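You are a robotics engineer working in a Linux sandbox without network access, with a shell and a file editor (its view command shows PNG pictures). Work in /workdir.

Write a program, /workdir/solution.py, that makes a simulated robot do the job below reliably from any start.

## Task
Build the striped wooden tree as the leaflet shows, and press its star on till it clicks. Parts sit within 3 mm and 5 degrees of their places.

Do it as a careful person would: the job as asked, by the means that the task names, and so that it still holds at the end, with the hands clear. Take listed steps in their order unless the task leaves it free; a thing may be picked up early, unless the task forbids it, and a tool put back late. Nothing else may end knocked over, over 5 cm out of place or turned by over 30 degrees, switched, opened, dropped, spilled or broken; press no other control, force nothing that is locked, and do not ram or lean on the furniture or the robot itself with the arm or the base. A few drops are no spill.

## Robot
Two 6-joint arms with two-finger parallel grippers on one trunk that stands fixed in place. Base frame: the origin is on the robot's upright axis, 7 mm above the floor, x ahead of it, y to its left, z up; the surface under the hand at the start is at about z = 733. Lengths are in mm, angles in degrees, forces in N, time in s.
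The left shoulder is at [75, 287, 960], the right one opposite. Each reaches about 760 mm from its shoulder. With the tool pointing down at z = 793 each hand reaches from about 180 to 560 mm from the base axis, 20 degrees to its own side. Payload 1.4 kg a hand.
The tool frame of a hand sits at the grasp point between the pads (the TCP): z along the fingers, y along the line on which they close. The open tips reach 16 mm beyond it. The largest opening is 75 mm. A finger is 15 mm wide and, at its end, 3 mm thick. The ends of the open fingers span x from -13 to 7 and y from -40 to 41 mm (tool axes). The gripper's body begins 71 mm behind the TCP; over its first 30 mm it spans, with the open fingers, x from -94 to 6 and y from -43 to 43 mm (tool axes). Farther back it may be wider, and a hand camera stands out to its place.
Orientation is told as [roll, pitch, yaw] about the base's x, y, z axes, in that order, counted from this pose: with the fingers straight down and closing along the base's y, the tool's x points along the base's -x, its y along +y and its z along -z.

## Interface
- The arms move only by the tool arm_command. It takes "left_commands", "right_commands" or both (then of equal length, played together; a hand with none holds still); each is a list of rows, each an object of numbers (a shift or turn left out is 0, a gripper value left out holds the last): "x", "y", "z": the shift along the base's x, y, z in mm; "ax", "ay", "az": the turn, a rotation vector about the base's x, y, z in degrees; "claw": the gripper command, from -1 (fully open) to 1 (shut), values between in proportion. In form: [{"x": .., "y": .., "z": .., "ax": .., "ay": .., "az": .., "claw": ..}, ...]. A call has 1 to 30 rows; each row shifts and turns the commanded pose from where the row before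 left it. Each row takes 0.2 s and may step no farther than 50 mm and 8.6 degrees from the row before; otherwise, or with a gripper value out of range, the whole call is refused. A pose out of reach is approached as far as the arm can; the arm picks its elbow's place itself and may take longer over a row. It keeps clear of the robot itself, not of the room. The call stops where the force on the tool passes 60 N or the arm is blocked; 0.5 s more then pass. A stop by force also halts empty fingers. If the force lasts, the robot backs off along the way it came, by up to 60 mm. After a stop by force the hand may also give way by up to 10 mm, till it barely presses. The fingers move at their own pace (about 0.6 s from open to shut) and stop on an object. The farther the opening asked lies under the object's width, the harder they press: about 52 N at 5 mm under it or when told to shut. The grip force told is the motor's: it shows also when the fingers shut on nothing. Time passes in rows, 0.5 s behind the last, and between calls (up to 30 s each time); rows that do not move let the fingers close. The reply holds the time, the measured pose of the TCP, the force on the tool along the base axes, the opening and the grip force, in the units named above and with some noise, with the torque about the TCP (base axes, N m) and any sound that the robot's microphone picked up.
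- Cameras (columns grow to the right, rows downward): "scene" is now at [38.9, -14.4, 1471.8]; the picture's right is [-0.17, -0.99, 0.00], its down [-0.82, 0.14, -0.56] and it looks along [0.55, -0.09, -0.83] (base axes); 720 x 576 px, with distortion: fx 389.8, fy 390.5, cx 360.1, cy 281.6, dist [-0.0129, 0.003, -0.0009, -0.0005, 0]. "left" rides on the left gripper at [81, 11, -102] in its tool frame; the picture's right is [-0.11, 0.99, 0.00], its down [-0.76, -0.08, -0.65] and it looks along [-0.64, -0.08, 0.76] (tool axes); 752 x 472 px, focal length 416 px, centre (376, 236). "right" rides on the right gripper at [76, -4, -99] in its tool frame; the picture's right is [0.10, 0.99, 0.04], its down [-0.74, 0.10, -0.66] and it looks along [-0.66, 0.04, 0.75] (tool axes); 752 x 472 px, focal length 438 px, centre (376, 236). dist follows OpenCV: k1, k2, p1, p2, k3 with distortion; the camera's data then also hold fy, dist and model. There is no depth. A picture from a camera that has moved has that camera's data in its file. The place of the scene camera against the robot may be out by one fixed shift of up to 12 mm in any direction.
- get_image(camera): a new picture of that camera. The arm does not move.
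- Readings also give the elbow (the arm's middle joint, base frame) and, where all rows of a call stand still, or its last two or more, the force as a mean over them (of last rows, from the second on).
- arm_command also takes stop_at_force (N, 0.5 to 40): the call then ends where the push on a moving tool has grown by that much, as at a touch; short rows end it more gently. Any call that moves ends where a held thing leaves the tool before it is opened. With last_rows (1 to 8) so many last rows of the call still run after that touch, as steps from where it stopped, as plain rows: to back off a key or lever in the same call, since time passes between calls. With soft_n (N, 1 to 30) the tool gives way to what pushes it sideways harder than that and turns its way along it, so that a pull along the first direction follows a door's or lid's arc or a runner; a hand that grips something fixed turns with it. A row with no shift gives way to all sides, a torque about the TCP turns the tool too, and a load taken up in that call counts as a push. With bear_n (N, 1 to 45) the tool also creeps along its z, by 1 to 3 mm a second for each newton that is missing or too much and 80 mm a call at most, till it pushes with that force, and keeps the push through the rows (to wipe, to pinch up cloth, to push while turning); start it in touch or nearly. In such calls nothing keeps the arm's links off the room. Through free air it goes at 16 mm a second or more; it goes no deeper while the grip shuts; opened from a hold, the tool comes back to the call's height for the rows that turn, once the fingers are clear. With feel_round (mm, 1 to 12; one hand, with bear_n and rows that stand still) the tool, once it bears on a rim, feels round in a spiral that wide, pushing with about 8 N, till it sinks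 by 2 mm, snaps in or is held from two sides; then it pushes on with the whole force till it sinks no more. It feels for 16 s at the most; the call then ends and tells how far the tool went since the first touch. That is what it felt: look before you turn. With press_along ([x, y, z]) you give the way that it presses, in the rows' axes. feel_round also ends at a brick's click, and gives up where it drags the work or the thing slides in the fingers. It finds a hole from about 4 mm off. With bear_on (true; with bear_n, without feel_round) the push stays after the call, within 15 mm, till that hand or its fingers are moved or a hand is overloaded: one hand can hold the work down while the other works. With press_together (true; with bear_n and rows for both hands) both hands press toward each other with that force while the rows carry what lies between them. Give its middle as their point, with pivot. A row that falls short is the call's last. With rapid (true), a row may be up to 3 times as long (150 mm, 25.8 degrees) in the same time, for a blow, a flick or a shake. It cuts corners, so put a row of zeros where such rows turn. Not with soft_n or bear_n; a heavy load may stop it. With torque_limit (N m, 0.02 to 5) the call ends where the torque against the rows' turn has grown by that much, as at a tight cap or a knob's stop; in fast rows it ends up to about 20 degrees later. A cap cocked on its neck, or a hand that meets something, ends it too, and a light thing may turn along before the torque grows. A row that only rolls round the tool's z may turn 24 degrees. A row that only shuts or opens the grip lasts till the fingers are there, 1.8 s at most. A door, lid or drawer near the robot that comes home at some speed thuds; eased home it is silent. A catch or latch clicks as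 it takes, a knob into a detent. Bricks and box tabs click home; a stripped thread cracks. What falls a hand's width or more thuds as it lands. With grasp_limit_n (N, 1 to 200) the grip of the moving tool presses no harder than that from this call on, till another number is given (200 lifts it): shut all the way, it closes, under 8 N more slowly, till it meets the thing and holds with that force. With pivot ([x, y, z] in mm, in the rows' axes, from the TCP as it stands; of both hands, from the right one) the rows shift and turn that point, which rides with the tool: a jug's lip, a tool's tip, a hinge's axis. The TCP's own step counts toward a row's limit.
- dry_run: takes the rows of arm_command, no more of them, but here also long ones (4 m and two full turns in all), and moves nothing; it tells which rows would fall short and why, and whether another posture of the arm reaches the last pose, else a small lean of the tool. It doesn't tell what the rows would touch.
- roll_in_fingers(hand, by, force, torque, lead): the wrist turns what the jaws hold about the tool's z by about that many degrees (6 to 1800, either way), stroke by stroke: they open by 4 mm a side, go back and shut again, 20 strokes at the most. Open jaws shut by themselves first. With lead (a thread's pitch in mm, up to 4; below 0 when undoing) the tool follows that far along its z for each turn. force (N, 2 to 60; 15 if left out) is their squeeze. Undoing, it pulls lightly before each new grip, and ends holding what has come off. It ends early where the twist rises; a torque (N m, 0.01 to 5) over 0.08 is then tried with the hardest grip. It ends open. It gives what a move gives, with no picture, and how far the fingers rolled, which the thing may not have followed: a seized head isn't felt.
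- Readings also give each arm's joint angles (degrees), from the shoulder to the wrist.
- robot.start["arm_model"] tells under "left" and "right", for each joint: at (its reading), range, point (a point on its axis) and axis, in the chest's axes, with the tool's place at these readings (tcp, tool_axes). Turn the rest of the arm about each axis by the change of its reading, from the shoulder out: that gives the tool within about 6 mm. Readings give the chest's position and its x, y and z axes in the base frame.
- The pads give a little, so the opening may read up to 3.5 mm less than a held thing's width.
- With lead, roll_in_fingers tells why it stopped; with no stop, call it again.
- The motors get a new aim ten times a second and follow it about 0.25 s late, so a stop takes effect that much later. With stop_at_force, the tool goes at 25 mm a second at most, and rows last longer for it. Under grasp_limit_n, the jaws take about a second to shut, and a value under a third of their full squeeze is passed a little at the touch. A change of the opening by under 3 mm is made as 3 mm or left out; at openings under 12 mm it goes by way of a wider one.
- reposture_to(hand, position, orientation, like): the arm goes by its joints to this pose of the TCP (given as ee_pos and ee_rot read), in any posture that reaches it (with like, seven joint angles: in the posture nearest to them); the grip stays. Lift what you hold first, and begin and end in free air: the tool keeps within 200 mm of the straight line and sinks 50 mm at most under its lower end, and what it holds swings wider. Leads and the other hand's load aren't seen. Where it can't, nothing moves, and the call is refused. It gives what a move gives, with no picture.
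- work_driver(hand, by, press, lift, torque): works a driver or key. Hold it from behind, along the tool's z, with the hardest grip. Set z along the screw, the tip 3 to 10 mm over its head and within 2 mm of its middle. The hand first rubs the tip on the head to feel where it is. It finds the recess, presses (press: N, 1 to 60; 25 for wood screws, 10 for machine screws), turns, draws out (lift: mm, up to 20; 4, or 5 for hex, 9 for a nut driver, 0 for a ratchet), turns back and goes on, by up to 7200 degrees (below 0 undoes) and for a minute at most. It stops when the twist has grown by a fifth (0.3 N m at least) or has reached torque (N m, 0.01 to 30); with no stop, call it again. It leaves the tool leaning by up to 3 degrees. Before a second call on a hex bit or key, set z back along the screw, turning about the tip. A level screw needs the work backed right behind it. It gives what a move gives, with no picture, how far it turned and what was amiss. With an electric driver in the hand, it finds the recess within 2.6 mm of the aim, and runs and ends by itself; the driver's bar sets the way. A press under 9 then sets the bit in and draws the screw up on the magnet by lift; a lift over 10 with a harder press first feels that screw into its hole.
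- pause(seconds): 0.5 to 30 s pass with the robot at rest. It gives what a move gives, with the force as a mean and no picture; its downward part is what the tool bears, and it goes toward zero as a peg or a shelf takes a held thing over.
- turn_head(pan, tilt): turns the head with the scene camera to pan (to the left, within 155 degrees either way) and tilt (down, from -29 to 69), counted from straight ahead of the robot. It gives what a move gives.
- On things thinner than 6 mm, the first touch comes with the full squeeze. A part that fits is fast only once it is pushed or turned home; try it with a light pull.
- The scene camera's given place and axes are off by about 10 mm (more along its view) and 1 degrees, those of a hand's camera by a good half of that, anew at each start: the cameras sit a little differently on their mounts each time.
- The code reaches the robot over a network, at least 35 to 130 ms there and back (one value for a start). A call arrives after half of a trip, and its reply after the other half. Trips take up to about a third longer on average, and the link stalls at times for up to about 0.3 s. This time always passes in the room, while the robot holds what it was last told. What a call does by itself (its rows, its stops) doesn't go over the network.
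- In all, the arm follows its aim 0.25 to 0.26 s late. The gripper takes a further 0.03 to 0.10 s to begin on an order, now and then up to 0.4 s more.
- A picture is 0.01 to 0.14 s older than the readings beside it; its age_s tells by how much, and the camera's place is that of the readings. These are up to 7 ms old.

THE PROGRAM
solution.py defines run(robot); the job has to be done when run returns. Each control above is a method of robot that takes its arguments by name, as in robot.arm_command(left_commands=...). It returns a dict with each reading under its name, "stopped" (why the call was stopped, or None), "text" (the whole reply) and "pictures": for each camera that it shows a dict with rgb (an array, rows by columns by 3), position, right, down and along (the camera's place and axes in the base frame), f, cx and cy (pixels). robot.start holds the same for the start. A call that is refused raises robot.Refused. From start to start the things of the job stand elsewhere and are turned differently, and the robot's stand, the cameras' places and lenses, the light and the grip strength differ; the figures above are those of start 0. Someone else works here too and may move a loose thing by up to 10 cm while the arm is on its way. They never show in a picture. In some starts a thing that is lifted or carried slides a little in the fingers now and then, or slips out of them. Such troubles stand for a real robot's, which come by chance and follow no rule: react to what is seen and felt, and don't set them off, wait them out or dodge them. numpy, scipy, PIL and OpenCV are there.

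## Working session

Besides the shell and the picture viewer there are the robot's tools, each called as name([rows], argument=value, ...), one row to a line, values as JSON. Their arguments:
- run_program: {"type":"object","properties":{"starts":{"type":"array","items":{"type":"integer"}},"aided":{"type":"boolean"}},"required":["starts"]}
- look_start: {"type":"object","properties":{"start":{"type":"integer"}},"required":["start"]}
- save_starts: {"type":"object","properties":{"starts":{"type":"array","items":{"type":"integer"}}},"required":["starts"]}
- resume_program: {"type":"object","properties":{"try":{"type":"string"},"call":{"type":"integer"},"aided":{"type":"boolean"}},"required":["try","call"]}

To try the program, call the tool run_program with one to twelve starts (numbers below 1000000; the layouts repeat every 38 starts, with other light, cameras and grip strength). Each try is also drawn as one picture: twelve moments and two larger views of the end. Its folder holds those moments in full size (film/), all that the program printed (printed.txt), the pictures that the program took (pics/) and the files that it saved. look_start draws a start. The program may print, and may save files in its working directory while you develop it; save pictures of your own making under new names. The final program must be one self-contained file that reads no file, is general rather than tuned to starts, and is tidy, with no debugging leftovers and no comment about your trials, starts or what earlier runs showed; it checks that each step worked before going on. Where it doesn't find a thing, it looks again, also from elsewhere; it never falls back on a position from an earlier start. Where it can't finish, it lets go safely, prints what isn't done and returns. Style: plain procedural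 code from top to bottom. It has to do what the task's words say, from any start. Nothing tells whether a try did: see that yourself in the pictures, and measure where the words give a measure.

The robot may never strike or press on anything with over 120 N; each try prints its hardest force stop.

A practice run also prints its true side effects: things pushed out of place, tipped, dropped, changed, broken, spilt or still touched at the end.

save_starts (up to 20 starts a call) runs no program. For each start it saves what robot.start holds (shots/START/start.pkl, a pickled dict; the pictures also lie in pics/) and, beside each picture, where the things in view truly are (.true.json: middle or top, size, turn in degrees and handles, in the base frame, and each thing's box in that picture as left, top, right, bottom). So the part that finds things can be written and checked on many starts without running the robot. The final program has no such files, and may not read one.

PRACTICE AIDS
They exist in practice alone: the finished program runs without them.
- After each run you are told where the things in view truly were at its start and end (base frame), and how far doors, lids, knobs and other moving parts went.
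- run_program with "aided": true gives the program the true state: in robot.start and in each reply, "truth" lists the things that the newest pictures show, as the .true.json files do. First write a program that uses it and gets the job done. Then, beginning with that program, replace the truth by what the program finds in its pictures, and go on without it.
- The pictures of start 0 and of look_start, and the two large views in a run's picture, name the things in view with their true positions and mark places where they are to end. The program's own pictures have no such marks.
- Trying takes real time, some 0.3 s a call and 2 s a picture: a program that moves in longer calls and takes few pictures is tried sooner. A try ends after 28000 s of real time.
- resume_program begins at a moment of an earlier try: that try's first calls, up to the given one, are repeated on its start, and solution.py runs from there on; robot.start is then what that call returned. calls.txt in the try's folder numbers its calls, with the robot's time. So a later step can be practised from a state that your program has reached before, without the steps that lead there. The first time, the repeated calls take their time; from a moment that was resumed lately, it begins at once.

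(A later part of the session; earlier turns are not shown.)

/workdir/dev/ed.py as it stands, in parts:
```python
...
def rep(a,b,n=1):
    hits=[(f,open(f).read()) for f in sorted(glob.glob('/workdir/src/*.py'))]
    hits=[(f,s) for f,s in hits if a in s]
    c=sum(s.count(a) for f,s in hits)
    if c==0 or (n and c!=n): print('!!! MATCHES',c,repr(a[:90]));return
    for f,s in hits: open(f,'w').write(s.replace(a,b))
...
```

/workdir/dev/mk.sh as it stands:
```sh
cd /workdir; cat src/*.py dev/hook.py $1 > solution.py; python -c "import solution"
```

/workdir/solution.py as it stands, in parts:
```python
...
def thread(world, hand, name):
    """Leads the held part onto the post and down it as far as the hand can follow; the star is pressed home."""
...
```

```bash
cd /workdir && cat src/f_plan.py src/f_qgrasp.py
```

```text
# ---------------------------------------------------------------- keeping clear

HOVER = 30.0
HARDEST_PUSH = 42
REST = {"left": np.array([42.0, -12, 105, 77, 90, 0]), "right": np.array([-42.0, -12, 105, 77, 90, 0])}


class Setback(Exception):
    """A step did not work; the hands are freed, the table is looked over, and the step begins again."""


def box_round(frame, corners):
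    return frame @ pose((corners.min(0) + corners.max(0)) / 2), np.ptp(corners, axis=0) / 2


def part_boxes(world, name):
    shape = SHAPES[name]
    return [box_round(where(world, name), body * world.scale)
            for body in (shape.bodies if name == "foot" else [shape.corners])]


def room_boxes(world, table_top):
    """The table, the robot's platform, the leaflet, and whatever lies beyond the board's ends."""
    deep, wide = BOARD_HALF * world.scale
    board = world.board @ shift(z=world.level)
    return [box_round(board, grid((-900, 900), (-1200, 1200), (-300, table_top))), box_round(np.eye(4), PLATFORM),
            box_round(board @ shift(deep + 45) @ spin(Y, 20), grid((0, 300), (-350, 350), (0, 290))),
            box_round(board, grid((-80, 400), (wide + 70, wide + 400), (0, 100))),
            box_round(board, grid((-80, 400), (-wide - 70, -wide - 400), (0, 100)))]


def box_gaps(points, box):
    beyond = abs(carried(inverse(box[0]), points)) - box[1]
    return length(np.maximum(beyond, 0)) + np.minimum(beyond.max(-1), 0)


def part_points(world, name):
    """Points along the edges of a part and of what rides on it, in its own frame."""
    points = [np.linspace(a, b, int(length(b - a) / 14) + 2) * world.scale for a, b in SHAPES[name].edges[:, :2]]
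    points += [carried(world.nodes[rider].pose, part_points(world, rider)) for rider in riders(world, name)]
    return np.unique(np.vstack(points).round(1), axis=0)


def least_gaps(frames, on_tool, boxes, overhang, first=0):
    """For each posture, the least gap between boxes and an arm's balls, counted from the given one on."""
    rough, radii = link_balls(frames, ROUGH_HAND)
    result = np.full(len(rough), 60.0)
    for box in boxes:
        near = (box_gaps(rough, box) - radii)[:, first:].min(1) < result + overhang
        if near.any():
            middles, sizes = link_balls([frame[near] for frame in frames], on_tool)
            result[near] = np.minimum(result[near], (box_gaps(middles, box) - sizes)[:, first:].min(1))
    return result


def clearance(world, hand, postures, opening, ignored=(), laden=False, both_arms=True):
    """For each posture, how near the arm (if laden, with what it holds) comes to anything."""
    held = riders(world, hand)
    bare = hand_balls(opening, world.nodes[hand + " camera"].pose)
    load = [np.pad(carried(world.nodes[name].pose, part_points(world, name)), ((0, 0), (0, 1)))
            for name in held if laden]
    ignored = [*ignored, *held, *(rider for name in held for rider in riders(world, name))]
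    boxes = room_boxes(world, -8 if "table" in ignored else 0)
    boxes += [box for name in known_parts(world) if name not in ignored for box in part_boxes(world, name)]
    padded_camera = bare[-1] + [0, 0, 0, 8]
    gaps = [least_gaps(true_links(world, hand, postures), np.vstack([bare, padded_camera, *load]),
                       boxes, 200 if load else 25)]
    # The robot keeps clear of itself by its readings, and with a margin.
    frames = links(hand, postures)
    body = [box_round(np.eye(4), corners) for corners in (PLATFORM, MAST, SHOULDER[hand] + ARM_BASE)]
    gaps.append(least_gaps(frames, bare, body, 25, 4) - 18)
    if both_arms:
        middles, radii = link_balls(frames, ROUGH_HAND)
        others = link_balls(links(OTHER[hand], world.arms[OTHER[hand]].joints), ROUGH_HAND)[0]
        gaps.append((length(middles[:, :, None] - others) - radii[:, None] - radii).min((1, 2)) - 10)
    return np.min(gaps, 0)


def strides(postures, others):
    """Roughly how far the hand travels between postures."""
    return length((postures - others) * [7, 7, 6, 4, 3, 2])


def route(world, hand, goal):
    """Postures that lead from where the arm is to the goal, well clear of everything on the way."""
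    arm = world.arms[hand]
    ends = np.array([arm.joints, goal])
    stations = [ends]
    for end, tool in zip(ends, true_links(world, hand, ends)[-1]):
        ways = grid((0, -50, -130), (0, 50, 110, 180, 250))[1:]
        for back in (unit(tool[:2, 3] - SHOULDER[hand][:2]), -unit(tool[:2, X])):
            stations.append(readings_for(world, hand, shift(*np.outer(back, ways[:, 0]), ways[:, 1]) @ tool))
        stations += [[[end[0], *high, roll] for roll in (0, end[5])] for high in ((-12, 90, 75, 90), (-30, 100, 65, 90))]
    stations = np.vstack(stations)
    gaps = clearance(world, hand, stations, arm.opening, laden=True)
    stations = np.vstack([ends, stations[2:][(gaps[2:] > 12) & (joint_room(stations[2:]) > 3)]])
    costs = strides(stations[:, None], stations) + 60
    checked = set()
    while True:
        total, before = dijkstra(costs, indices=1, return_predecessors=True)
        if np.isinf(total[0]):
            raise Setback(f"the {hand} arm has no clear way")
        path = [0]
        while path[-1] != 1:
            path.append(before[path[-1]])
        for i, j in [leg for leg in zip(path, path[1:]) if leg not in checked]:
            postures = np.linspace(stations[i], stations[j], int(costs[i, j] / 18))
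            wanted = (np.minimum(gaps[:2], 0.6 * gaps[:2]) - 1 + 0.08 * strides(postures[:, None], ends)).min(1)
            if (clearance(world, hand, postures, arm.opening, laden=True) < np.minimum(wanted, 25)).any():
                costs[i, j] = costs[j, i] = np.inf
                break
            checked.add((i, j))
        else:
            return stations[path[1:]]


def viewpoint(world, hand, target, heading, tilt, distance, through=25.0, freedom=180):
    """A posture from which the hand's camera sees the target past its fingers, about as wished."""
    lens = world.nodes[hand + " camera"].pose[:3, 3]
    turn, lean, zoom = grid(np.linspace(-freedom, freedom, 13), (-25, -15, -7, 0, 7, 15, 25), (0.85, 1, 1.2, 1.4, 1.7)).T
    seen = lens + np.outer(distance * zoom, unit(np.array([0, 0, through]) - lens))
    postures = readings_for(
        world, hand, pose(target) @ spin(Z, heading + turn) @ spin(Y, -tilt - lean) @ DOWN @ shift(*-seen.T))
    costs = abs(turn) / 30 + abs(lean) / 10 + abs(zoom - 1) * 5 + cramp(world, hand, postures, WIDEST, 15, 40)
    if not np.isfinite(costs.min()):
        raise Setback(f"the {hand} hand finds no place to look from")
    return postures[costs.argmin()]


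def cramp(world, hand, postures, opening, least, ample, **options):
    """A cost for postures near their joints' limits or near things; infinite where they won't do."""
    room = joint_room(postures)
    costs = np.full(len(postures), np.inf)
    if (room > 4).any():
        gaps = clearance(world, hand, postures[room > 4], opening, **options)
        costs[room > 4] = np.where(gaps > least, 3 * ramp(gaps, ample, least) ** 2, np.inf)
    costs += world.dice.uniform(0, min(world.setbacks, 3), len(costs))  # after a setback, try it another way
    return costs + ramp(room, 12, 4) + 3 * ramp(postures[:, 2], 65, 32) ** 2


# ---------------------------------------------------------------- choosing grasps and places

# Turns and leans by which the hand may meet a part askew, the mildest first.
ASKEW = [grid([0], [0]), grid((-18, 18), [0]), grid((-35, 35), [0]), grid((-20, 0, 20), (-12, 12)),
         grid((-45, -25, 0, 25, 45), (-20, 20))]


def upright(world, name):
    return tilt_of(where(world, name)) < 35


def loose_parts(world):
    return [name for name in ORDER if name in riders(world, None)]


def next_part(world):
    return next((name for name in ORDER if name not in riders(world, "foot")), None)


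def grasps_for(world, name, turn=0, lean=0):
    """Poses of the tool in a part's frame, with the pads at two of the faces that stand upright."""
    top = where(world, name)[Z, :3]
    top = np.sign(top) * (abs(top) == abs(top).max())
    along = np.eye(3)[Z if top[X] or (name == "star" and top[Y]) else X]
    axes = np.c_[along, np.cross(top, along), top]
    long, _, high = abs(SHAPES[name].size @ axes) * world.scale
    resting = pose((0, 0, SHAPES[name].size[Z] * world.scale / 2), axes) @ shift(z=-high / 2)
    sides, tilts, height = (0, 180), (-28, -20, -10, 0, 10, 20, 28, 35, 41, 46), 12.8
    if name == "foot":
        sides, spots, tilts, height = (0, 90, 180, 270), [0], (0, 15, 30, 45, 60), high - 20
    elif name == "star":
        spots, height = ([0], STAR_MIDDLE * world.scale - 2) if top[Z] else ([13 * world.scale], 10.5)
    elif name == "trunk":
        sides, spots, tilts, height = (0, 90, 180, 270), (-10, 0, 10), tilts + (50, 53), high - 4
    else:
        spots = np.linspace(-1, 1, 5) * max(long / 2 - 20 - abs(turn) / 3, 4)
    side, spot, tilt = grid(sides, spots, tilts).T
    spot = spot * np.where(side % 180, 0.5, np.cos(np.radians(side)))
    return (resting @ spin(Z, side) @ shift(spot, 0, height + abs(lean) / 5) @ spin(Z, turn) @ spin(X, lean)
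            @ spin(Y, -tilt) @ DOWN @ shift(z=-8))


def grip_width(world, name, grasp):
    """How wide a part is between the pads."""
    size = {"foot": [13.5, 6.6, 0], "star": [SHAPES["star"].size[X], STAR_THICKNESS, 0]}.get(name, SHAPES[name].size)
    return np.take(size, abs(grasp[..., :3, Y]).argmax(-1)) * world.scale


def seat_of(world, name):
    """The height at which a part sits on the foot."""
    return world.scale * (PLATE_HEIGHT + sum(SHAPES[lower].size[Z] for lower in ORDER[:ORDER.index(name)]))


def lowest_hold(world, hand, name, grasps):
    """How far down the post a part can be led before the post's top would meet the hand."""
    balls = hand_balls(WIDEST, world.nodes[hand + " camera"].pose)
    middles, radii = carried(grasps, balls[:, :3]), balls[:, 3]
    over = (abs(middles[..., X]) < 12 + radii) & (abs(middles[..., Y]) < 9 + radii)
    roof = np.where(over, middles[..., Z] - radii, np.inf).min(-1)
    return np.maximum(seat_of(world, name), POST_TOP * world.scale - roof + 3)


def threading(world, hand, name, grasps):
    """For each way round and each grasp, the cost of leading the part down the post."""
    low = lowest_hold(world, hand, name, grasps)
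    costs = [sum(cramp(world, hand, readings_for(world, hand, where(world, "foot") @ shift(z=z) @ spin(Z, way) @ grasps),
                       45, 2, 8, ignored=["foot", name] + riders(world, "foot"), both_arms=False)
                 for z in (POST_TOP * world.scale + HOVER, low)) for way in (0, 180)]
    from_above = (grasps[:, Z, Z] < -0.4) & (abs(grasps[:, Z, Y]) < 0.1)
    return np.where(from_above, np.array(costs) + ((low - seat_of(world, name)) / 25) ** 1.5, np.inf)


def backed_off(tool, distance=65):
    """Where the tool waits over a grasp."""
    return shift(*np.moveaxis(distance * unit([0, 0, 2] - tool[..., :3, Z]), -1, 0)) @ tool


def reaching(world, hand, name, tools, opening):
    """For each tool pose at a part, the cost of coming down to it with open fingers."""
    return sum(cramp(world, hand, readings_for(world, hand, at), opening, least, ample, both_arms=False,
                     ignored=[name, "table"])
               for at, least, ample in ((tools, 3, 14), (backed_off(tools), 6, 20)))


def best_grasp(world, name, onward, askew=ASKEW):
    """The best way to take a part, given the cost of what each hand is to do with each grasp; or None."""
    grasps = grasps_for(world, name)
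    after = {hand: onward(hand, grasps) for hand in HANDS}
    for level, slants in enumerate(askew):
        plans = []
        for hand, (turn, lean) in itertools.product(HANDS, slants):
            usable = np.flatnonzero(np.isfinite(after[hand]))
            if len(usable):
                approaches = grasps_for(world, name, turn, lean)[usable]
                openings = np.minimum(grip_width(world, name, grasps[usable]) + 20 + abs(turn) / 2, WIDEST)
                costs = reaching(world, hand, name, where(world, name) @ approaches, openings.max())
                costs += after[hand][usable] + 3 * level
                i = costs.argmin()
                plans.append(SimpleNamespace(name=name, hand=hand, grasp=approaches[i], opening=openings[i],
                                             width=grip_width(world, name, grasps[usable[i]]), cost=costs[i]))
        if any(np.isfinite(plan.cost) for plan in plans):
            return min(plans, key=lambda plan: plan.cost)
    return None


def direct_grasp(world, name):
    """A way to take a part so that it can go straight onto the post."""
    return best_grasp(world, name, lambda hand, grasps: threading(world, hand, name, grasps).min(0), ASKEW[:1])


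def effort(world, name):
    """How hard it is to get a part from where it lies onto the post."""
    plan = direct_grasp(world, name) or best_grasp(world, name, lambda _, grasps: np.full(len(grasps), 15.0))
    return plan.cost if plan else 60


def free_room(world, name, places):
    """For each place of a part, how far it would lie from the other things and from the board's rim."""
    points = part_points(world, name)
    points = points[points[:, Z] < 70]
    rim = (BOARD_HALF * world.scale - abs(carried(inverse(world.board) @ places, points)[..., :2])).min((1, 2))
    if name == "foot":
        points = np.vstack([points, part_points(world, SLATS[0]) + [0, 0, seat_of(world, SLATS[0])]])
    boxes = [box for other in known_parts(world) if other not in [name] + riders(world, name)
             for box in part_boxes(world, other)]
    if world.peg is not None:
        boxes.append(box_round(pose(world.peg), grid((-24, 24), (-24, 24), (0, 10))))
    gaps = [box_gaps(carried(places, points), box).min(1) for box in boxes]
    return np.min(gaps + [np.full(len(places), 200)], 0), rim


def free_places(world, name):
    """Different free places on the board for a part, the likeliest first; the foot's suit both hands."""
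    if name == "foot":
        x, y, yaw = grid(range(300, 531, 10), range(-120, 121, 10), range(-36, 37, 12)).T
        reach = np.hypot(x - SHOULDER["left"][X], abs(y) + SHOULDER["left"][Y])
        costs = np.maximum(reach - 440, 0) / 30 + ramp(x, 360, 300) + abs(yaw) / 20
    else:
        x, y, side, yaw = grid(range(270, 581, 20), range(-460, 461, 20), (-1, 1), (-30, 0, 30)).T
        away = np.c_[x - SHOULDER["left"][X], y - side * SHOULDER["left"][Y]]
        costs = abs(length(away) - 410) / 60 + abs(yaw) / 40 + length(np.c_[x, y] - where(world, name)[:2, 3]) / 200
        yaw = yaw + np.degrees(np.arctan2(away[:, Y], away[:, X]))
    places = shift(x, y, world.level) @ spin(Z, yaw)
    gaps, rim = free_room(world, name, places)
    costs = np.where((gaps > 9) & (rim > 5), costs + 4 * ramp(gaps, 55, 9) ** 2, np.inf)
    chosen = []
    while len(chosen) < 14 and np.isfinite(costs.min()):
        i = costs.argmin()
        chosen.append(i)
        costs[np.hypot(np.hypot(x - x[i], y - y[i]), yaw - yaw[i]) < (40 if name == "foot" else 70)] = np.inf
    return places[chosen]


def effort_after(world, name, place):
    """The effort that a part at this place leaves: for the foot that of the whole tree, else of the next steps."""
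    future = copy.copy(world)
    future.nodes = copy.deepcopy(world.nodes)
    future.nodes[name].parent, future.nodes[name].pose = None, place
    if name != "foot":
        return sum(effort(future, part) for part in loose_parts(future) if part in (name, next_part(world)))
    total = 0
    for part in ORDER:
        total += effort(future, part) if part in loose_parts(future) else 0
        future.nodes[part].parent, future.nodes[part].pose = "foot", shift(z=seat_of(world, part))
    return total


def places_for(world, name):
    """Places for a part, each with its cost."""
    places = free_places(world, name)
    return places, np.array([rank / 3 + effort_after(world, name, place) for rank, place in enumerate(places)])


def setting_down(world, hand, name, grasps, places, costs):
    """For each grasp, the least cost of setting a part down and the part's pose then.

    A slat that can't be set upright is let go on a long edge, so that it tips over one face further."""
    rolls = (0, -25, 25, -112, 112) if name in SLATS else [0]
    poses, totals = [], []
    for (place, cost), way, roll in itertools.product(zip(places, costs), (0, 180), rolls):
        poses.append(place @ spin(Z, way) @ shift(z=7 * bool(roll) - world.level) @ lying(world, name, spin(X, roll)))
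        tools = poses[-1] @ grasps
        needed = np.select([grasps[:, Z, Z] > 0.6, abs(grasps[:, Z, Y]) > 0.7], [112, 25], 0) * (name in SLATS)
        usable = (tools[:, Z, Z] < -0.25) & (needed == abs(roll))
        totals.append(np.full(len(grasps), np.inf))
        if usable.any():
            opening = grip_width(world, name, grasps[usable]).max() + 14
            totals[-1][usable] = cost + reaching(world, hand, name, tools[usable], opening)
    if not poses:
        raise Setback(f"there is no free place for the {name} part")
    return np.min(totals, 0), np.array(poses)[np.argmin(totals, 0)]


def moving_grasp(world, name, places):
    """A way to take a part so that it can be set down at one of the places."""
    return best_grasp(world, name, lambda hand, grasps: setting_down(world, hand, name, grasps, *places)[0])
```

```bash
cd /workdir && cat src/g_move.py; cat dev/hook.py
```

```text
# ---------------------------------------------------------------- moving soft arms

# How far each joint trails its command while it slides, and how far a short push must lead to move it at all:
# the first row for falling angles, the second for rising ones. Both are learnt further on the way.
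DRAG = np.array([[-0.4, -1.2, -1.0, -1.0, -1.0, -0.9], [0.4, 0.7, 0.6, 1.0, 1.0, 0.9]])
STICK = np.array([[-0.4, -1.6, -1.3, -1.0, -0.8, -0.6], [0.4, 1.3, 1.0, 1.0, 0.8, 0.6]])
PUSH_YIELD = np.array([0.55, 0.8, 0.8, 0.75, 0.75, 0.75])
JOINTS = np.arange(6)


def take_in(world, reply):
    world.reply = reply
    world.clicked |= world.offered == "star" and any(sound in str(reply.get("heard")) for sound in ("snap", "click"))
    for hand, arm in world.arms.items():
        note_joints(world, hand, joints_for(hand, read_pose(reply, hand)))
        arm.opening = reply[hand + "_grip_width"]


def lead_for(hand, postures, point, force):
    """How far the joints' commands must lead so that a point on the tool pushes upward with a force (N)."""
    frames = links(hand, postures)
    place = (frames[-1] @ pose(point))[..., :3, 3]
    levers = [sense * np.cross(frame[..., :3, axis], place - frame[..., :3, 3])[..., Z]
              for frame, (_, axis, sense, _) in zip(frames, CHAIN)]
    return np.degrees(force * np.stack(levers, -1) / 1000 / STIFFNESS)


def send(world, hand, aims, opening=None):
    """Commands one posture to a row, bearing the weight of what is held. A call that ends early is a setback."""
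    arm, aims, rows = world.arms[hand], np.array(aims), []
    for name in [part for held in riders(world, hand) for part in [held] + riders(world, held)]:
        aims = aims + lead_for(hand, aims, seen_from(world, hand, name)[0][:3, 3], SHAPES[name].weight)
    for tool in links(hand, aims)[-1]:
        way, arm.aim = way_between(arm.aim, tool), tool
        count = int(max(length(way[:3]) / 48, length(way[3:]) / 8.3)) + 1
        rows += [dict(zip(("x", "y", "z", "ax", "ay", "az"), (way / count).tolist())) for _ in range(count)]
    if opening is not None:
        rows[0]["claw"] = float(np.clip(1 - 2 * opening / WIDEST, -1, 1))
    for first in range(0, len(rows), 30):
        take_in(world, world.robot.arm_command(**{hand + "_commands": rows[first:first + 30]}))
        if world.reply["stopped"] or "out of reach" in world.reply["text"]:
            arm.aim = read_pose(world.reply, hand)
            raise Setback(f"the {hand} arm was stopped: {world.reply['stopped'] or 'out of reach'}")


def slack(arm):
    """The command at which no joint is pulled either way."""
    return arm.joints + DRAG.mean(0)


def set_fingers(world, hand, opening):
    send(world, hand, [slack(world.arms[hand])] * 4, opening)


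def glide(world, hand, postures, stride):
    """Moves through postures with a soft start and stop, leading each joint by its friction."""
    arm = world.arms[hand]
    postures = np.vstack([arm.joints, postures])
    gone = np.r_[0, np.cumsum(strides(postures[1:], postures[:-1]))]
    shares = (1 - np.cos(np.linspace(0, np.pi, int(gone[-1] / stride + gone[-1] ** 0.5 / 6) + 3))) / 2
    path = np.array([np.interp(shares * gone[-1], gone, angles) for angles in postures.T]).T
    ahead = path[np.minimum(np.arange(len(path) - 1) + 2, len(path) - 1)] - path[np.maximum(np.arange(len(path) - 1) - 1, 0)]
    rising = (ahead > 0).astype(int)
    moving = ramp(abs(ahead), 0.02, 0.15)
    aims = path[1:] + moving * arm.drag[rising, JOINTS] + (1 - moving) * DRAG.mean(0)
    send(world, hand, np.vstack([aims, aims[-1]]))
    arm.drag[rising[-1], JOINTS] += 0.2 * np.clip(path[-1] - arm.joints, -0.6, 0.6) * (abs(path[-1] - path[0]) > 3)


def go(world, hand, goal, opening=None):
    """Brings an arm to a posture by a clear way."""
    if opening is not None and abs(world.arms[hand].opening - opening) > 3:
        set_fingers(world, hand, opening)
    if strides(world.arms[hand].joints, goal) > 15:
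        for station in route(world, hand, goal):
            glide(world, hand, station, 35 if riders(world, hand) else 50)


def slide(world, hand, tool, stride=12, start=None):
    """Moves the tool along a straight line, from where it is unless told otherwise."""
    start = where(world, hand) if start is None else start
    step = step_between(start, tool)
    postures = readings_for(world, hand, np.array([nudged(start, step * share) for share in np.linspace(0.1, 1, 10)]))
    if joint_room(postures).min() < -1:
        raise Setback(f"the {hand} arm can't reach that far")
    glide(world, hand, postures, stride)


def push_joints(world, hand, wanted):
    """Turns joints by small angles with one short push."""
    arm = world.arms[hand]
    before, rising, moving = arm.joints, (wanted > 0).astype(int), abs(wanted) > 0.04
    aim = np.where(moving, before + arm.stick[rising, JOINTS] + wanted / PUSH_YIELD, slack(arm))
    send(world, hand, [aim, aim, slack(arm) + wanted + 0.3 * moving * (DRAG - DRAG.mean(0))[rising, JOINTS]])
    arm.stick[rising, JOINTS] += moving * np.clip(before + wanted - arm.joints, -0.4, 0.4) * 0.6
    arm.stick = np.clip(arm.stick / STICK, 0.3, 2.5) * STICK


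def settle(world, hand, name, goal, tolerance):
    """Nudges the hand, or the part it holds, to a pose; the two big joints stick, so they are spared if possible."""
    tolerance = np.asarray(tolerance)
    for _ in range(10):
        frame = where(world, name)
        miss = way_between(frame, goal) / tolerance
        if abs(miss).max() < 1:
            return True
        effect = twists(pose(-frame[:3, 3])) @ joint_twists(true_links(world, hand, world.arms[hand].joints))
        effect /= tolerance[:, None]
        for used in ([1, 0, 0, 1, 1, 1], [1, 1, 0, 1, 1, 1], [1, 0, 1, 1, 1, 1], [1] * 6):
            wanted = np.linalg.lstsq(np.vstack([effect * used, 0.15 * np.eye(6)]), np.pad(miss, (0, 6)), rcond=None)[0]
            if abs(miss - effect @ wanted).max() < 0.85:
                break
        push_joints(world, hand, np.clip(wanted, -3, 3))
    return False


# ======== development harness (not part of the final program)
import sys, pickle, traceback, time
np.set_printoptions(precision=1, suppress=True, linewidth=200)
_W = SimpleNamespace(world=None, depth=0, calls=0, fits={}, views=[], keep=False)
class _Rec:
    def __init__(s, r): s.r = r; s.start = r.start; s.Refused = r.Refused; s.f = open('rec.pkl', 'wb'); s.put('start', {}, r.start)
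    def put(s, n, k, v):
        v = dict(v); v['pictures'] = {c: {a: b for a, b in p.items() if a != 'rgb'} for c, p in (v.get('pictures') or {}).items()}
        pickle.dump((n, k, v), s.f); s.f.flush()
    def __getattr__(s, n):
        def f(**k):
            v = getattr(s.r, n)(**k); s.put(n, k, v); _W.calls += 1; return v
        return f
def _say(*a): print('%4d %5.0f' % (_W.calls, _W.world.reply['t']) + ' ' * _W.depth, *a)
def _wrap(name, after=None, enter=True):
    if name not in globals(): return
    f = globals()[name]
    def g(*a, **k):
        if enter: _say(name, *[x for x in a[1:] if isinstance(x, str)])
        _W.depth += 1
        try: r = f(*a, **k)
        finally: _W.depth -= 1
        if after: after(r, *a, **k)
        return r
    globals()[name] = g
def _nw(r, *a): _W.world = r
_wrap('new_world', _nw, False)
def _fp(r, w, v, n, *a): _W.fits[n] = r; _W.view = v
_wrap('fit_part', _fp, False)
def _lk(v, w, c, *a):
    held = [n for h in HANDS for n in riders(w, h) if n != 'foot']
    rel = ''
    if held and 'foot' in known_parts(w):
        e = way_between(over_post(w, held[0], POST_TOP * w.scale), where(w, held[0]))
        rel = 'inhand %s' % step_between(np.eye(4), inverse(w.nodes[held[0]].pose))[:3] + (' post %s' % e if length(e[:2]) < 30 else '')
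    _say('look', c, sum(map(bool, v.seen.values())), ' '.join('%s%s:%.2f/%.0f' % ('' if v.seen.get(n) else '!', n, f.support, f.surprise) for n, f in _W.fits.items() if f and (not v.seen.get(n) or n in held)), rel)
    if _W.keep and _W.keep(_W.calls):
        im = draw(w, v, _W.fits); im = im if c == 'scene' else im[::-1, ::-1].copy()
        cv2.putText(im, '%d %s' % (_W.calls, c), (5, 22), 0, .8, (0, 255, 255), 2); _W.views.append(im)
    _W.fits = {}
_wrap('look', _lk, False)
def _se(r, w, v, n, *a): _W.fits = {}; (_W.calls > 8 or not r) and _say('search', v.camera, n, r, (where(w, n)[:3, 3], round(float(yaw_of(where(w, n)))), round(float(tilt_of(where(w, n))))) if r else '')
_wrap('search', _se, False)
def _st(r, w, h, n, g, t): _say('settled', n, r, way_between(g, where(w, n)))
_wrap('settle', _st, False)
def _sl(r, w, h, g, *a, **k): _say('slid', way_between(g, where(w, h)), 'F', w.reply[h + '_force'])
_wrap('slide', _sl, False)
def _sf(r, w, h, o, *a): o < 70 and _say('fingers', round(float(o)), w.arms[h].opening, w.reply[h + '_finger_force'])
_wrap('set_fingers', _sf, False)
def _ti(r, w, L):
    ex = [(k, v) for k, v in L.items() if not k.startswith(('left_', 'right_', 'chest', 'head', 'left joints', 'right joints')) and not k.startswith('stopped ') and k not in ('stops so far', 't', 'text', 'truth', 'pictures') and v is not None]
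    if ex: _say('>>>', ex)
_wrap('take_in', _ti, False)
for _n in 'calibrate approach put_down move drag make_way thread line_up dip press_home let_go forget scan'.split(): _wrap(_n)
def _si(s, m): Exception.__init__(s, m); _say('SETBACK', m)
Setback.__init__ = _si
_run = run
def run(robot):
    out = sys.stdout; sys.stdout = open('out.txt', 'w', buffering=1)
    try: _run(_Rec(robot))
    except Exception: traceback.print_exc(file=sys.stdout)
    sys.stdout = out
    print(open('out.txt').read().splitlines()[-1][:200])
```

```bash
cd /workdir && sed -n 1,330p src/h_task.py
```

```text
# ---------------------------------------------------------------- looking

DISTINCT_FIRST = ["green", "teal", "blue", "purple", "red", "pink", "star", "orange", "foot", "trunk", "cream"]


def look(world, camera):
    """Takes a picture and corrects the state by every part in it; view.seen tells which were as expected."""
    view = take_view(world, camera)
    if view is None:
        raise Setback(f"the {camera} camera doesn't see the board")
    names = [name for name in DISTINCT_FIRST if name in known_parts(world)]
    view.seen = {name: follow(world, view, name) for name in names}
    if any(view.seen.values()):
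        view.seen.update({name: follow(world, view, name) for name in names if view.seen[name] is False})
    if any(view.seen[name] for name in riders(world, "foot")):
        view.seen["foot"] = True
    return view


def look_from(world, hand, posture):
    go(world, hand, posture, WIDEST)
    send(world, hand, [slack(world.arms[hand])])
    return look(world, hand)


def look_at(world, hand, name):
    """Makes sure of a loose part's place with a hand's camera, also if it was moved a little."""
    loosen(world, name, [3, 3, 0.3, 0, 0, 3])
    view = look(world, hand)
    if view.seen[name] is False and not search(world, view, name):
        forget(world, name)
        raise Setback(f"the {name} part is not where it was")


def forget(world, name):
    """A part has to be found anew; the foot is kept clear of at its old place till then."""
    world.missing.add(name)
    if name != "foot":
        world.nodes[name].parent = world.nodes[name].pose = None


def find_missing(world, view):
    for name in [name for name in DISTINCT_FIRST if name in world.missing]:
        if not (name == world.offered and sits_on_tree(world, view, name)):
            search(world, view, name)
    if world.peg is None and "star" not in world.missing:
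        world.peg = where(world, "star")[:3, 3]


def sits_on_tree(world, view, name):
    """Whether a part shows in its place on the post; if so, it counts as part of the tree."""
    assume(world, name, "foot", shift(z=seat_of(world, name)), [0.5, 0.5, 1, 0.7, 0.7, 2.5])
    if follow(world, view, name):
        world.missing.discard(name)
        return True
    forget(world, name)
    return False


def rest(world, hand):
    go(world, hand, REST[hand])
    if world.arms[hand].opening < WIDEST - 3:
        set_fingers(world, hand, WIDEST)


def survey(world):
    """Looks over the table with the empty hands out of the way, and finds the parts that were moved."""
    for hand in sorted(HANDS, key=lambda hand: -strides(world.arms[hand].joints, REST[hand])):
        if not riders(world, hand):
            rest(world, hand)
    view = look(world, "scene")
    for name in riders(world, None):
        if view.seen[name] is False:
            search(world, view, name)
    find_missing(world, view)
    return view


def bearing(hand, point):
    away = point[:2] - SHOULDER[hand][:2]
    return np.degrees(np.arctan2(away[Y], away[X]))


def look_over(world, hand, point, turn=0, tilt=0):
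    """A picture of a spot on the table from well above it."""
    distance = 420 if "foot" in world.missing else 300
    return look_from(world, hand, viewpoint(
        world, hand, np.r_[point[:2], world.level], bearing(hand, point) + turn, tilt, distance, 35, 90))


def scan(world, name):
    """Looks for a part all over the board and round it with the hands' cameras."""
    spots = carried(world.board, grid((130, -110), (0, -190, -380, 190, 380), [0]))
    for spot in spots:
        hand = HANDS[int(spot[Y] < 0)]
        with contextlib.suppress(Setback):
            rest(world, OTHER[hand])
            find_missing(world, look_over(world, hand, spot, tilt=-10))
        if name not in world.missing:
            return
    world.setbacks += 2
    raise Setback(f"the {name} part can't be found")


def calibrate(world):
    """Shows the parts to each hand's camera from several sides, so that the filter learns the arms' errors."""
    for hand in HANDS:
        places = np.array([where(world, name)[:2, 3] for name in known_parts(world)])
        nearest = places[length(places - SHOULDER[hand][:2] * [1, 0.6] - [330, 0]).argsort()[:4]]
        for point, turn, tilt in zip(nearest, (0, 50, -50, 0), (-10, -5, -5, 15)):
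            find_missing(world, look_over(world, hand, (point + nearest.mean(0)) / 2, turn, tilt))
        rest(world, hand)
    find_board(world, survey(world))
    world.calibrated = True


# ---------------------------------------------------------------- taking and putting down

def approach(world, hand, name, grasp, opening):
    """Brings the tool, step by step and looking each time, to a pose on a loose part."""
    middle = (where(world, name) @ shift(z=SHAPES[name].size[Z] / 2))[:3, 3]
    heading = yaw_of(where(world, name) @ grasp @ DOWN)
    go(world, hand, viewpoint(world, hand, middle, heading, 0, 240 + SHAPES[name].size[Z] / 2), WIDEST)
    send(world, hand, [slack(world.arms[hand])])
    for close in (False, True):
        planned = where(world, name)
        look_at(world, hand, name)
        tool = where(world, name) @ grasp
        if abs(way_between(planned, where(world, name))).max() > 10:
            raise Setback(f"the {name} part lies elsewhere than was thought")
        if close:
            slide(world, hand, shift(z=1) @ tool)
        else:
            go(world, hand, readings_for(world, hand, backed_off(tool)), opening)
    loosen(world, name, [2, 2, 0.3, 0, 0, 1])
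    if look(world, hand).seen[name] is False:
        slide(world, hand, backed_off(where(world, hand)))
        raise Setback(f"the {name} part is not at the fingers")
    settle(world, hand, hand, where(world, name) @ grasp, [1.5, 1.5, 2, 2, 2, 2])


def pick(world, plan):
    """Takes a part and lifts it."""
    hand, name = plan.hand, plan.name
    approach(world, hand, name, plan.grasp, plan.opening)
    world.handled.add(name)
    set_fingers(world, hand, 0)
    if not -5 < world.arms[hand].opening - plan.width < 10:
        set_fingers(world, hand, max(plan.opening, world.arms[hand].opening + 10))
        slide(world, hand, backed_off(where(world, hand)))
        raise Setback(f"the fingers did not close on the {name} part")
    hand_over(world, name, hand)
    centre_in_fingers(world, name)
    slide(world, hand, shift(z=50) @ where(world, hand))
    check_hold(world, hand, name)


def centre_in_fingers(world, name):
    """Closing pads turn a part's faces flat against them and push it to their middle."""
    node = world.nodes[name]
    across = node.pose[:3, abs(node.pose[Y, :3]).argmax()]
    squaring = Rotation.align_vectors([[0, np.sign(across[Y]), 0]], [across])[0].as_matrix()
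    squared = shift(z=8) @ pose(axes=squaring) @ shift(z=-8) @ node.pose
    off_middle = (squared @ shift(z=SHAPES[name].size[Z] * world.scale / 2))[Y, 3]
    assume(world, name, node.parent, shift(y=-off_middle) @ squared, [1.5, 0.7, 1.5, 1, 2, 1])


def check_hold(world, hand, name):
    """Sees that a part is still in the fingers, and how it sits there now."""
    loosen(world, name, [1.5, 0.2, 1.5, 0.3, 2, 0.3], where(world, hand))
    view = look(world, hand)
    if not view.seen[name]:
        loosen(world, name, [7, 2, 7, 3, 10, 5], where(world, hand))
        view.seen[name] = follow(world, view, name)
    if world.arms[hand].opening < 2 or view.seen[name] is False:
        raise Setback(f"the {name} part does not sit in the fingers as it should")


def let_go(world, hand, name, gap=20):
    """Opens the fingers and backs away."""
    hand_over(world, name, None)
    set_fingers(world, hand, world.arms[hand].opening + gap)
    slide(world, hand, backed_off(where(world, hand), 45))


def put_down(world, hand, name, places):
    """Sets the held part down at the best of the places."""
    costs, poses = setting_down(world, hand, name, inverse(world.nodes[name].pose)[None], *places)
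    if not np.isfinite(costs[0]):
        raise Setback(f"the {name} part can't be set down")
    go(world, hand, readings_for(world, hand, shift(z=45) @ poses[0] @ inverse(world.nodes[name].pose)))
    check_hold(world, hand, name)
    slide(world, hand, poses[0] @ inverse(world.nodes[name].pose), 8)
    settle(world, hand, name, poses[0], [8, 8, 3, 3, 3, 5])
    frame = where(world, name)
    let_go(world, hand, name, 14)
    if tilt_of(poses[0]) > 1:
        forget(world, name)
    else:
        lay(world, name, shift(*frame[:2, 3], world.level) @ spin(Z, yaw_of(frame)))


def move(world, name, most=np.inf):
    """Moves a part to a better place, if that can be done at no more than the given cost."""
    places = places_for(world, name)
    plan = len(places[0]) and moving_grasp(world, name, places)
    if not plan or plan.cost > most:
        return False
    pick(world, plan)
    put_down(world, plan.hand, name, places)
    return True


def drag(world, name):
    """Draws a part that no grasp reaches toward the middle of the board, with the shut fingertips on its top."""
    frame = where(world, name)
    top = carried(frame, SHAPES[name].corners * world.scale)
    top = np.r_[top[:, :2].mean(0), top[:, Z].max() + 3]
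    hand = HANDS[int(top[Y] < 0)]
    turn, pitch, roll = grid(range(-45, 46, 15), range(-30, 66, 5), range(-105, 106, 15)).T
    tools = pose(top) @ spin(Z, bearing(hand, top) + turn) @ spin(Y, -pitch) @ spin(Z, roll) @ DOWN @ shift(z=-17)
    way = shift(*70 * unit(free_places(world, name)[0][:2, 3] - top[:2]))
    costs = reaching(world, hand, name, tools, 0) + reaching(world, hand, name, way @ tools, 0) + abs(pitch) / 40
    if not np.isfinite(costs.min()):
        return False
    approach(world, hand, name, inverse(frame) @ tools[costs.argmin()], 0)
    world.handled.add(name)
    slide(world, hand, shift(z=-18) @ tools[costs.argmin()])
    slide(world, hand, shift(z=-18) @ way @ tools[costs.argmin()], 6, start=shift(z=-18) @ tools[costs.argmin()])
    slide(world, hand, backed_off(where(world, hand), 45))
    forget(world, name)
    return True


def make_way(world, name):
    """Gets a part to where it can be taken: by moving it, or else a neighbour that is in the way."""
    neighbours = sorted((length(where(world, other)[:2, 3] - where(world, name)[:2, 3]), other)
                        for other in riders(world, None) if other != name)
    if not (move(world, name) or (name != "star" and drag(world, name))
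            or any(move(world, other) for distance, other in neighbours if distance < 220)):
        raise Setback(f"the {name} part lies where it can't be taken")


# ---------------------------------------------------------------- building

def watch_post(world, hand, name):
    """A posture in which the other hand's camera sees the held part and the top of the post from the side."""
    foot = where(world, "foot")
    ahead = (where(world, name) - where(world, hand))[:3, 3] * [0.4, 0.4, 0]
    heading = (yaw_of(foot) + 90) % 180 - 180 * (hand == "right")
    return viewpoint(world, OTHER[hand], foot[:3, 3] + ahead + [0, 0, POST_TOP * world.scale], heading, 40, 280, -15, 48)


def over_post(world, name, height):
    """The pose of a held part in line with the post, at a height above the foot's underside."""
    foot = where(world, "foot")
    return foot @ shift(z=height) @ spin(Z, 180 * (foot[:3, X] @ where(world, name)[:3, X] < 0))


def on_post(world, name):
    place = seen_from(world, "foot", name)[0][:3, 3]
    return length(place[:2]) < 6 and place[Z] < POST_TOP * world.scale - 4


def watch(world, hand, name):
    """Measures the held part against the post with both hands' cameras."""
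    loosen(world, "foot", [1, 1, 0.1, 0, 0, 1])
    check_hold(world, hand, name)
    if not look(world, OTHER[hand]).seen["foot"]:
        raise Setback("the foot is not where it was")


def line_up(world, hand, name):
    """Brings the held part's hole just over the post."""
    top, grasp = POST_TOP * world.scale, inverse(world.nodes[name].pose)
    way = 180 * threading(world, hand, name, grasp[None]).argmin()
    go(world, hand, readings_for(world, hand, where(world, "foot") @ shift(z=top + HOVER) @ spin(Z, way) @ grasp))
    go(world, OTHER[hand], watch_post(world, hand, name))
    for _ in range(8):
        watch(world, hand, name)
        goal = over_post(world, name, top + 7)
        miss = way_between(where(world, name), goal)
        if length(miss[:2]) < 1.1 and abs(miss[Z]) < 5 and abs(miss[3:]).max() < 2:
            return
        if length(miss[:3]) > 8:
            slide(world, hand, goal @ inverse(world.nodes[name].pose), 8)
        settle(world, hand, name, goal, [0.6, 0.6, 3.5, 1.2, 1.2, 1.2])
    raise Setback(f"the {name} part does not come in line with the post")


def dip(world, hand, name, height):
    """Lowers the held part by the shoulder alone, which moves it straight down at the post's height."""
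    lever = length(where(world, name)[:2, 3] - SHOULDER[hand][:2]) - 20
    for _ in range(4):
        drop = seen_from(world, "foot", name)[0][Z, 3] - height
        if drop < 2:
            break
        push_joints(world, hand, np.eye(6)[1] * np.degrees(min(drop, 12) / lever))


def press_home(world, hand):
    """Pushes the star straight down, harder and harder till it has clicked, and eases off again."""
    arm = world.arms[hand]
    start, force = slack(arm), 0
    lead = lead_for(hand, arm.joints + arm.error, world.nodes["star"].pose[:3, 3], -1)
    while force < HARDEST_PUSH:
        home = world.clicked
        send(world, hand, start + np.outer(force + np.arange(1, 7), lead))
        force += 6
        if home:
            break
    send(world, hand, slack(arm) + np.outer(np.linspace(force, 0, 8), lead))
    if not world.clicked:
        raise Setback("the star did not click")


def thread(world, hand, name):
    """Leads the held part onto the post and down it as far as the hand can follow; the star is pressed home."""
    world.offered = name
    if on_post(world, name):
        go(world, OTHER[hand], watch_post(world, hand, name))
    else:
        line_up(world, hand, name)
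    dip(world, hand, name, POST_TOP * world.scale - 10)
    watch(world, hand, name)
    if not on_post(world, name):
        raise Setback(f"the {name} part did not go onto the post")
    if name == "star":
```

```bash
cd /workdir && sed -n 331,800p src/h_task.py
```

```text
        press_home(world, hand)
    else:
        grasp = inverse(world.nodes[name].pose)
        slide(world, hand, over_post(world, name, lowest_hold(world, hand, name, grasp) + 1) @ grasp, 10)
    let_go(world, hand, name)
    forget(world, name)
    loosen(world, "foot", [3, 3, 0.1, 0, 0, 3])
    if not any(sits_on_tree(world, look(world, camera), name) for camera in (OTHER[hand], hand)):
        raise Setback(f"the {name} part does not show in its place")


def advance(world, name):
    """Does the next step toward getting a part onto the tree, whichever that is."""
    for hand in HANDS:
        for held in riders(world, hand):
            if held != name or np.isinf(threading(world, hand, name, inverse(world.nodes[name].pose)[None]).min()):
                return put_down(world, hand, held, places_for(world, held))
            return press_star(world, hand) if name == "star" else thread(world, hand, name)
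    if "foot" in world.missing:
        return scan(world, "foot")
    if not world.calibrated:
        return calibrate(world)
    if name in world.missing or (world.missing and world.stand is None and not world.setbacks):
        return scan(world, min(world.missing, key=ORDER.index))
    if world.stand is None or abs(way_between(world.stand, where(world, "foot"))[:2]).max() > 35:
        move(world, "foot", effort_after(world, "foot", where(world, "foot")) - 10)
        world.stand = where(world, "foot")
        return None
    plan = upright(world, name) and direct_grasp(world, name)
    return pick(world, plan) if plan else make_way(world, name)


def note_losses(world):
    """What has slipped from the fingers has to be found again."""
    for hand in HANDS:
        for name in riders(world, hand):
            set_fingers(world, hand, 0)
            if world.arms[hand].opening < 2:
                frame = where(world, name)
                lay(world, name, shift(*frame[:2, 3], world.level) @ spin(Z, yaw_of(frame)))
                forget(world, name)


def raise_arms(world):
    for hand in HANDS:
        raised = joints_for(hand, shift(z=50) @ world.arms[hand].aim)
        glide(world, hand, [np.clip(raised, LOWEST + 4, HIGHEST - 4), REST[hand]], 50)


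def add_part(world, name):
    """Works till a part is on the tree, and tells whether it is."""
    world.setbacks = steps = 0
    while steps < 20 and world.setbacks < 8:
        steps += 1
        try:
            if world.board is None:
                raise_arms(world)
            if world.setbacks:
                note_losses(world)
            if world.setbacks or not any(riders(world, hand) for hand in HANDS):
                survey(world)
            if next_part(world) == name:
                advance(world, name)
        except (Setback, world.robot.Refused) as setback:
            print(f"Trying again: {setback}")
            world.setbacks += 1
        if next_part(world) != name:
            return True
    return False


def stand_clear(world):
    """Sets down what is still held and takes the hands away."""
    for hand in HANDS:
        for name in riders(world, hand):
            with contextlib.suppress(Setback):
                if not on_post(world, name) or name == "foot":
                    put_down(world, hand, name, places_for(world, name))
        with contextlib.suppress(Setback):
            for name in riders(world, hand):
                let_go(world, hand, name)
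            rest(world, hand)


def run(robot):
    world = new_world(robot)
    finished = all(add_part(world, name) for name in ORDER)
    if world.board is not None:
        stand_clear(world)
    if finished:
        print("The tree is built and its star has clicked on.")
    else:
        print("Not done; not on the tree:", ", ".join(ORDER[ORDER.index(next_part(world)):]))
```

```bash
cd /workdir && sed -n 172,220p src/e_vision.py; python - <<'E'
exec(open('/workdir/dev/ed.py').read())
rep('return press_star(world, hand) if name == "star" else thread(world, hand, name)','return thread(world, hand, name)')
E
sh dev/mk.sh; python -m pyflakes solution.py 2>/dev/null | head; cat dev/log.sh; cat dev/replay.py; cat dev/ed.py; nproc
```

```text
# ---------------------------------------------------------------- fitting edges

def solids(name, frame, scale):
    """The planes that bound each convex piece of a part, in the camera's frame."""
    return [(planes * [1, 1, 1, scale]) @ inverse(frame) for planes in SHAPES[name].planes]


def hidden(points, pieces):
    result = np.zeros(len(points), bool)
    for planes in pieces:
        slope = points @ planes[:, :3].T
        cut = -(planes[:, 3] + 0.15) / np.where(abs(slope) < 1e-9, 1e-9, slope)
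        result |= np.where(slope < 0, cut, 0).max(1) < np.minimum(np.where(slope >= 0, cut, 1).min(1), 1)
    return result


def edge_samples(view, name, frame, scale, others):
    """Points on the visible edges of a part, with their pixels and outward normals in the picture."""
    shape = SHAPES[name]
    ends, faces = shape.edges[:, :2] * scale, shape.edges[:, 2:]
    sight = unit(ends.mean(1) - inverse(frame)[:3, 3])
    facing = -(faces * sight[:, None]).sum(-1)
    rim = facing.min(1) < 0
    outward = faces.sum(1)
    grazed = unit(np.cross(ends[:, 1] - ends[:, 0], sight))
    grazed = np.where(rim[:, None], grazed * np.sign((grazed * outward).sum(1))[:, None], unit(outward))
    corner = outward / np.maximum(1 + (faces[:, 0] * faces[:, 1]).sum(1), 0.4)[:, None]
    rounding = (grazed - corner) * shape.rounding[:, None]

    in_camera = carried(frame, ends)
    run = np.diff(project(view.shot, in_camera), axis=1)[:, 0]
    span = length(run)
    usable = (facing.max(1) > 0) & (rim | (facing.min(1) > 0.15)) & (in_camera[..., Z].min(1) > 20) & (span > 3)
    counts = np.where(usable, np.minimum(span / 2, 1.6 * span ** 0.65), 0).astype(int)
    edge = np.repeat(np.arange(len(ends)), counts)
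    share = (np.arange(len(edge)) - (np.cumsum(counts) - counts)[edge] + 0.5) / counts[edge]
    share = (1 + share * (span[edge] - 2)) / span[edge]
    points = ends[edge, 0] + share[:, None] * (ends[edge, 1] - ends[edge, 0])
    if len(points) < 8:
        return None
    in_camera = carried(frame, points)
    pixels = project(view.shot, in_camera)
    normals = unit(run[edge])[:, ::-1] * [-1, 1]
    normals *= np.sign(((project(view.shot, carried(frame, points + outward[edge])) - pixels) * normals).sum(1)
                       + 1e-9)[:, None]
    open_to_view = ~hidden(in_camera, solids(name, frame, scale) + others)
    shown = open_to_view & (values_at(view.cover, pixels) > in_camera[:, Z])
grep -v '^  File\|^    [a-z~]\|^     *[~^]\|^Traceback' /workdir/runs/$1/out.txt | cut -c1-${W:-190}
# usage: replay.py run [call numbers to draw...]
exec(open('/workdir/dev/load.py').read())
RUN=glob.glob('/workdir/runs/'+sys.argv[1])[0]
if os.environ.get('NEW'): exec(open('/workdir/dev/hook.py').read())
else: exec(open(RUN+'/solution.py').read())
def records(run):
    f=open(run+'/rec.pkl','rb');L=[]
    while True:
        try: L.append(pickle.load(f))
        except EOFError: return L
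class Done(BaseException): pass
class Fake:
    Refused=type('Refused',(Exception,),{})
    def __init__(s,last): s.L=records(RUN);s.last=last;s.pics=sorted(glob.glob(RUN+'/pics/*.png'),key=lambda p:int(os.path.basename(p).split('_')[0]))[3:];s.start=s.L[0][2]
    def __getattr__(s,n):
        def f(**k):
            if _W.calls>=min(s.last,len(s.L)-1): raise Done
            _W.calls+=1;m,kk,v=s.L[_W.calls]
            if m!=n or set(k)!=set(kk) or k.get('camera')!=kk.get('camera'): print('DIVERGED at',_W.calls,file=sys.stderr);raise Done
            for c,p in v['pictures'].items(): p['rgb']=cv2.imread(s.pics.pop(0))[...,::-1].copy()
            return v
        return f
want=list(map(int,sys.argv[2:]));_W.keep=lambda c:c in want
out=sys.stdout;sys.stdout=open('/workdir/dev/replay.txt','w')
try: _run(Fake(max(want) if want else 1e9))
except (Done,Setback): pass
finally: sys.stdout.close();sys.stdout=out
w=_W.world
if _W.views: sheet(_W.views,min(3,len(_W.views)) if len(_W.views)!=4 else 2,'/workdir/dev/a.png',.8 if len(_W.views) not in(1,2,4) else 1)
import glob
def rep(a,b,n=1):
    hits=[(f,open(f).read()) for f in sorted(glob.glob('/workdir/src/*.py'))]
    hits=[(f,s) for f,s in hits if a in s]
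    c=sum(s.count(a) for f,s in hits)
    if c==0 or (n and c!=n): print('!!! MATCHES',c,repr(a[:90]));return
    for f,s in hits: open(f,'w').write(s.replace(a,b))
def func(name,text):
    """replace a whole top-level function"""
    import re
    for f in sorted(glob.glob('/workdir/src/*.py')):
        s=open(f).read();m=re.search(r'^def %s\(.*?(?=\n\n\n|\Z)'%name,s,re.S|re.M)
        if m:
            t=text.strip('\n');rest=s[m.end():]
            if not t: s=(s[:m.start()].rstrip('\n')+(rest or '\n'))
            else: s=s[:m.start()]+t+(rest or '\n')
            open(f,'w').write(s);return
    print('!!! NO FUNC',name)
2
```

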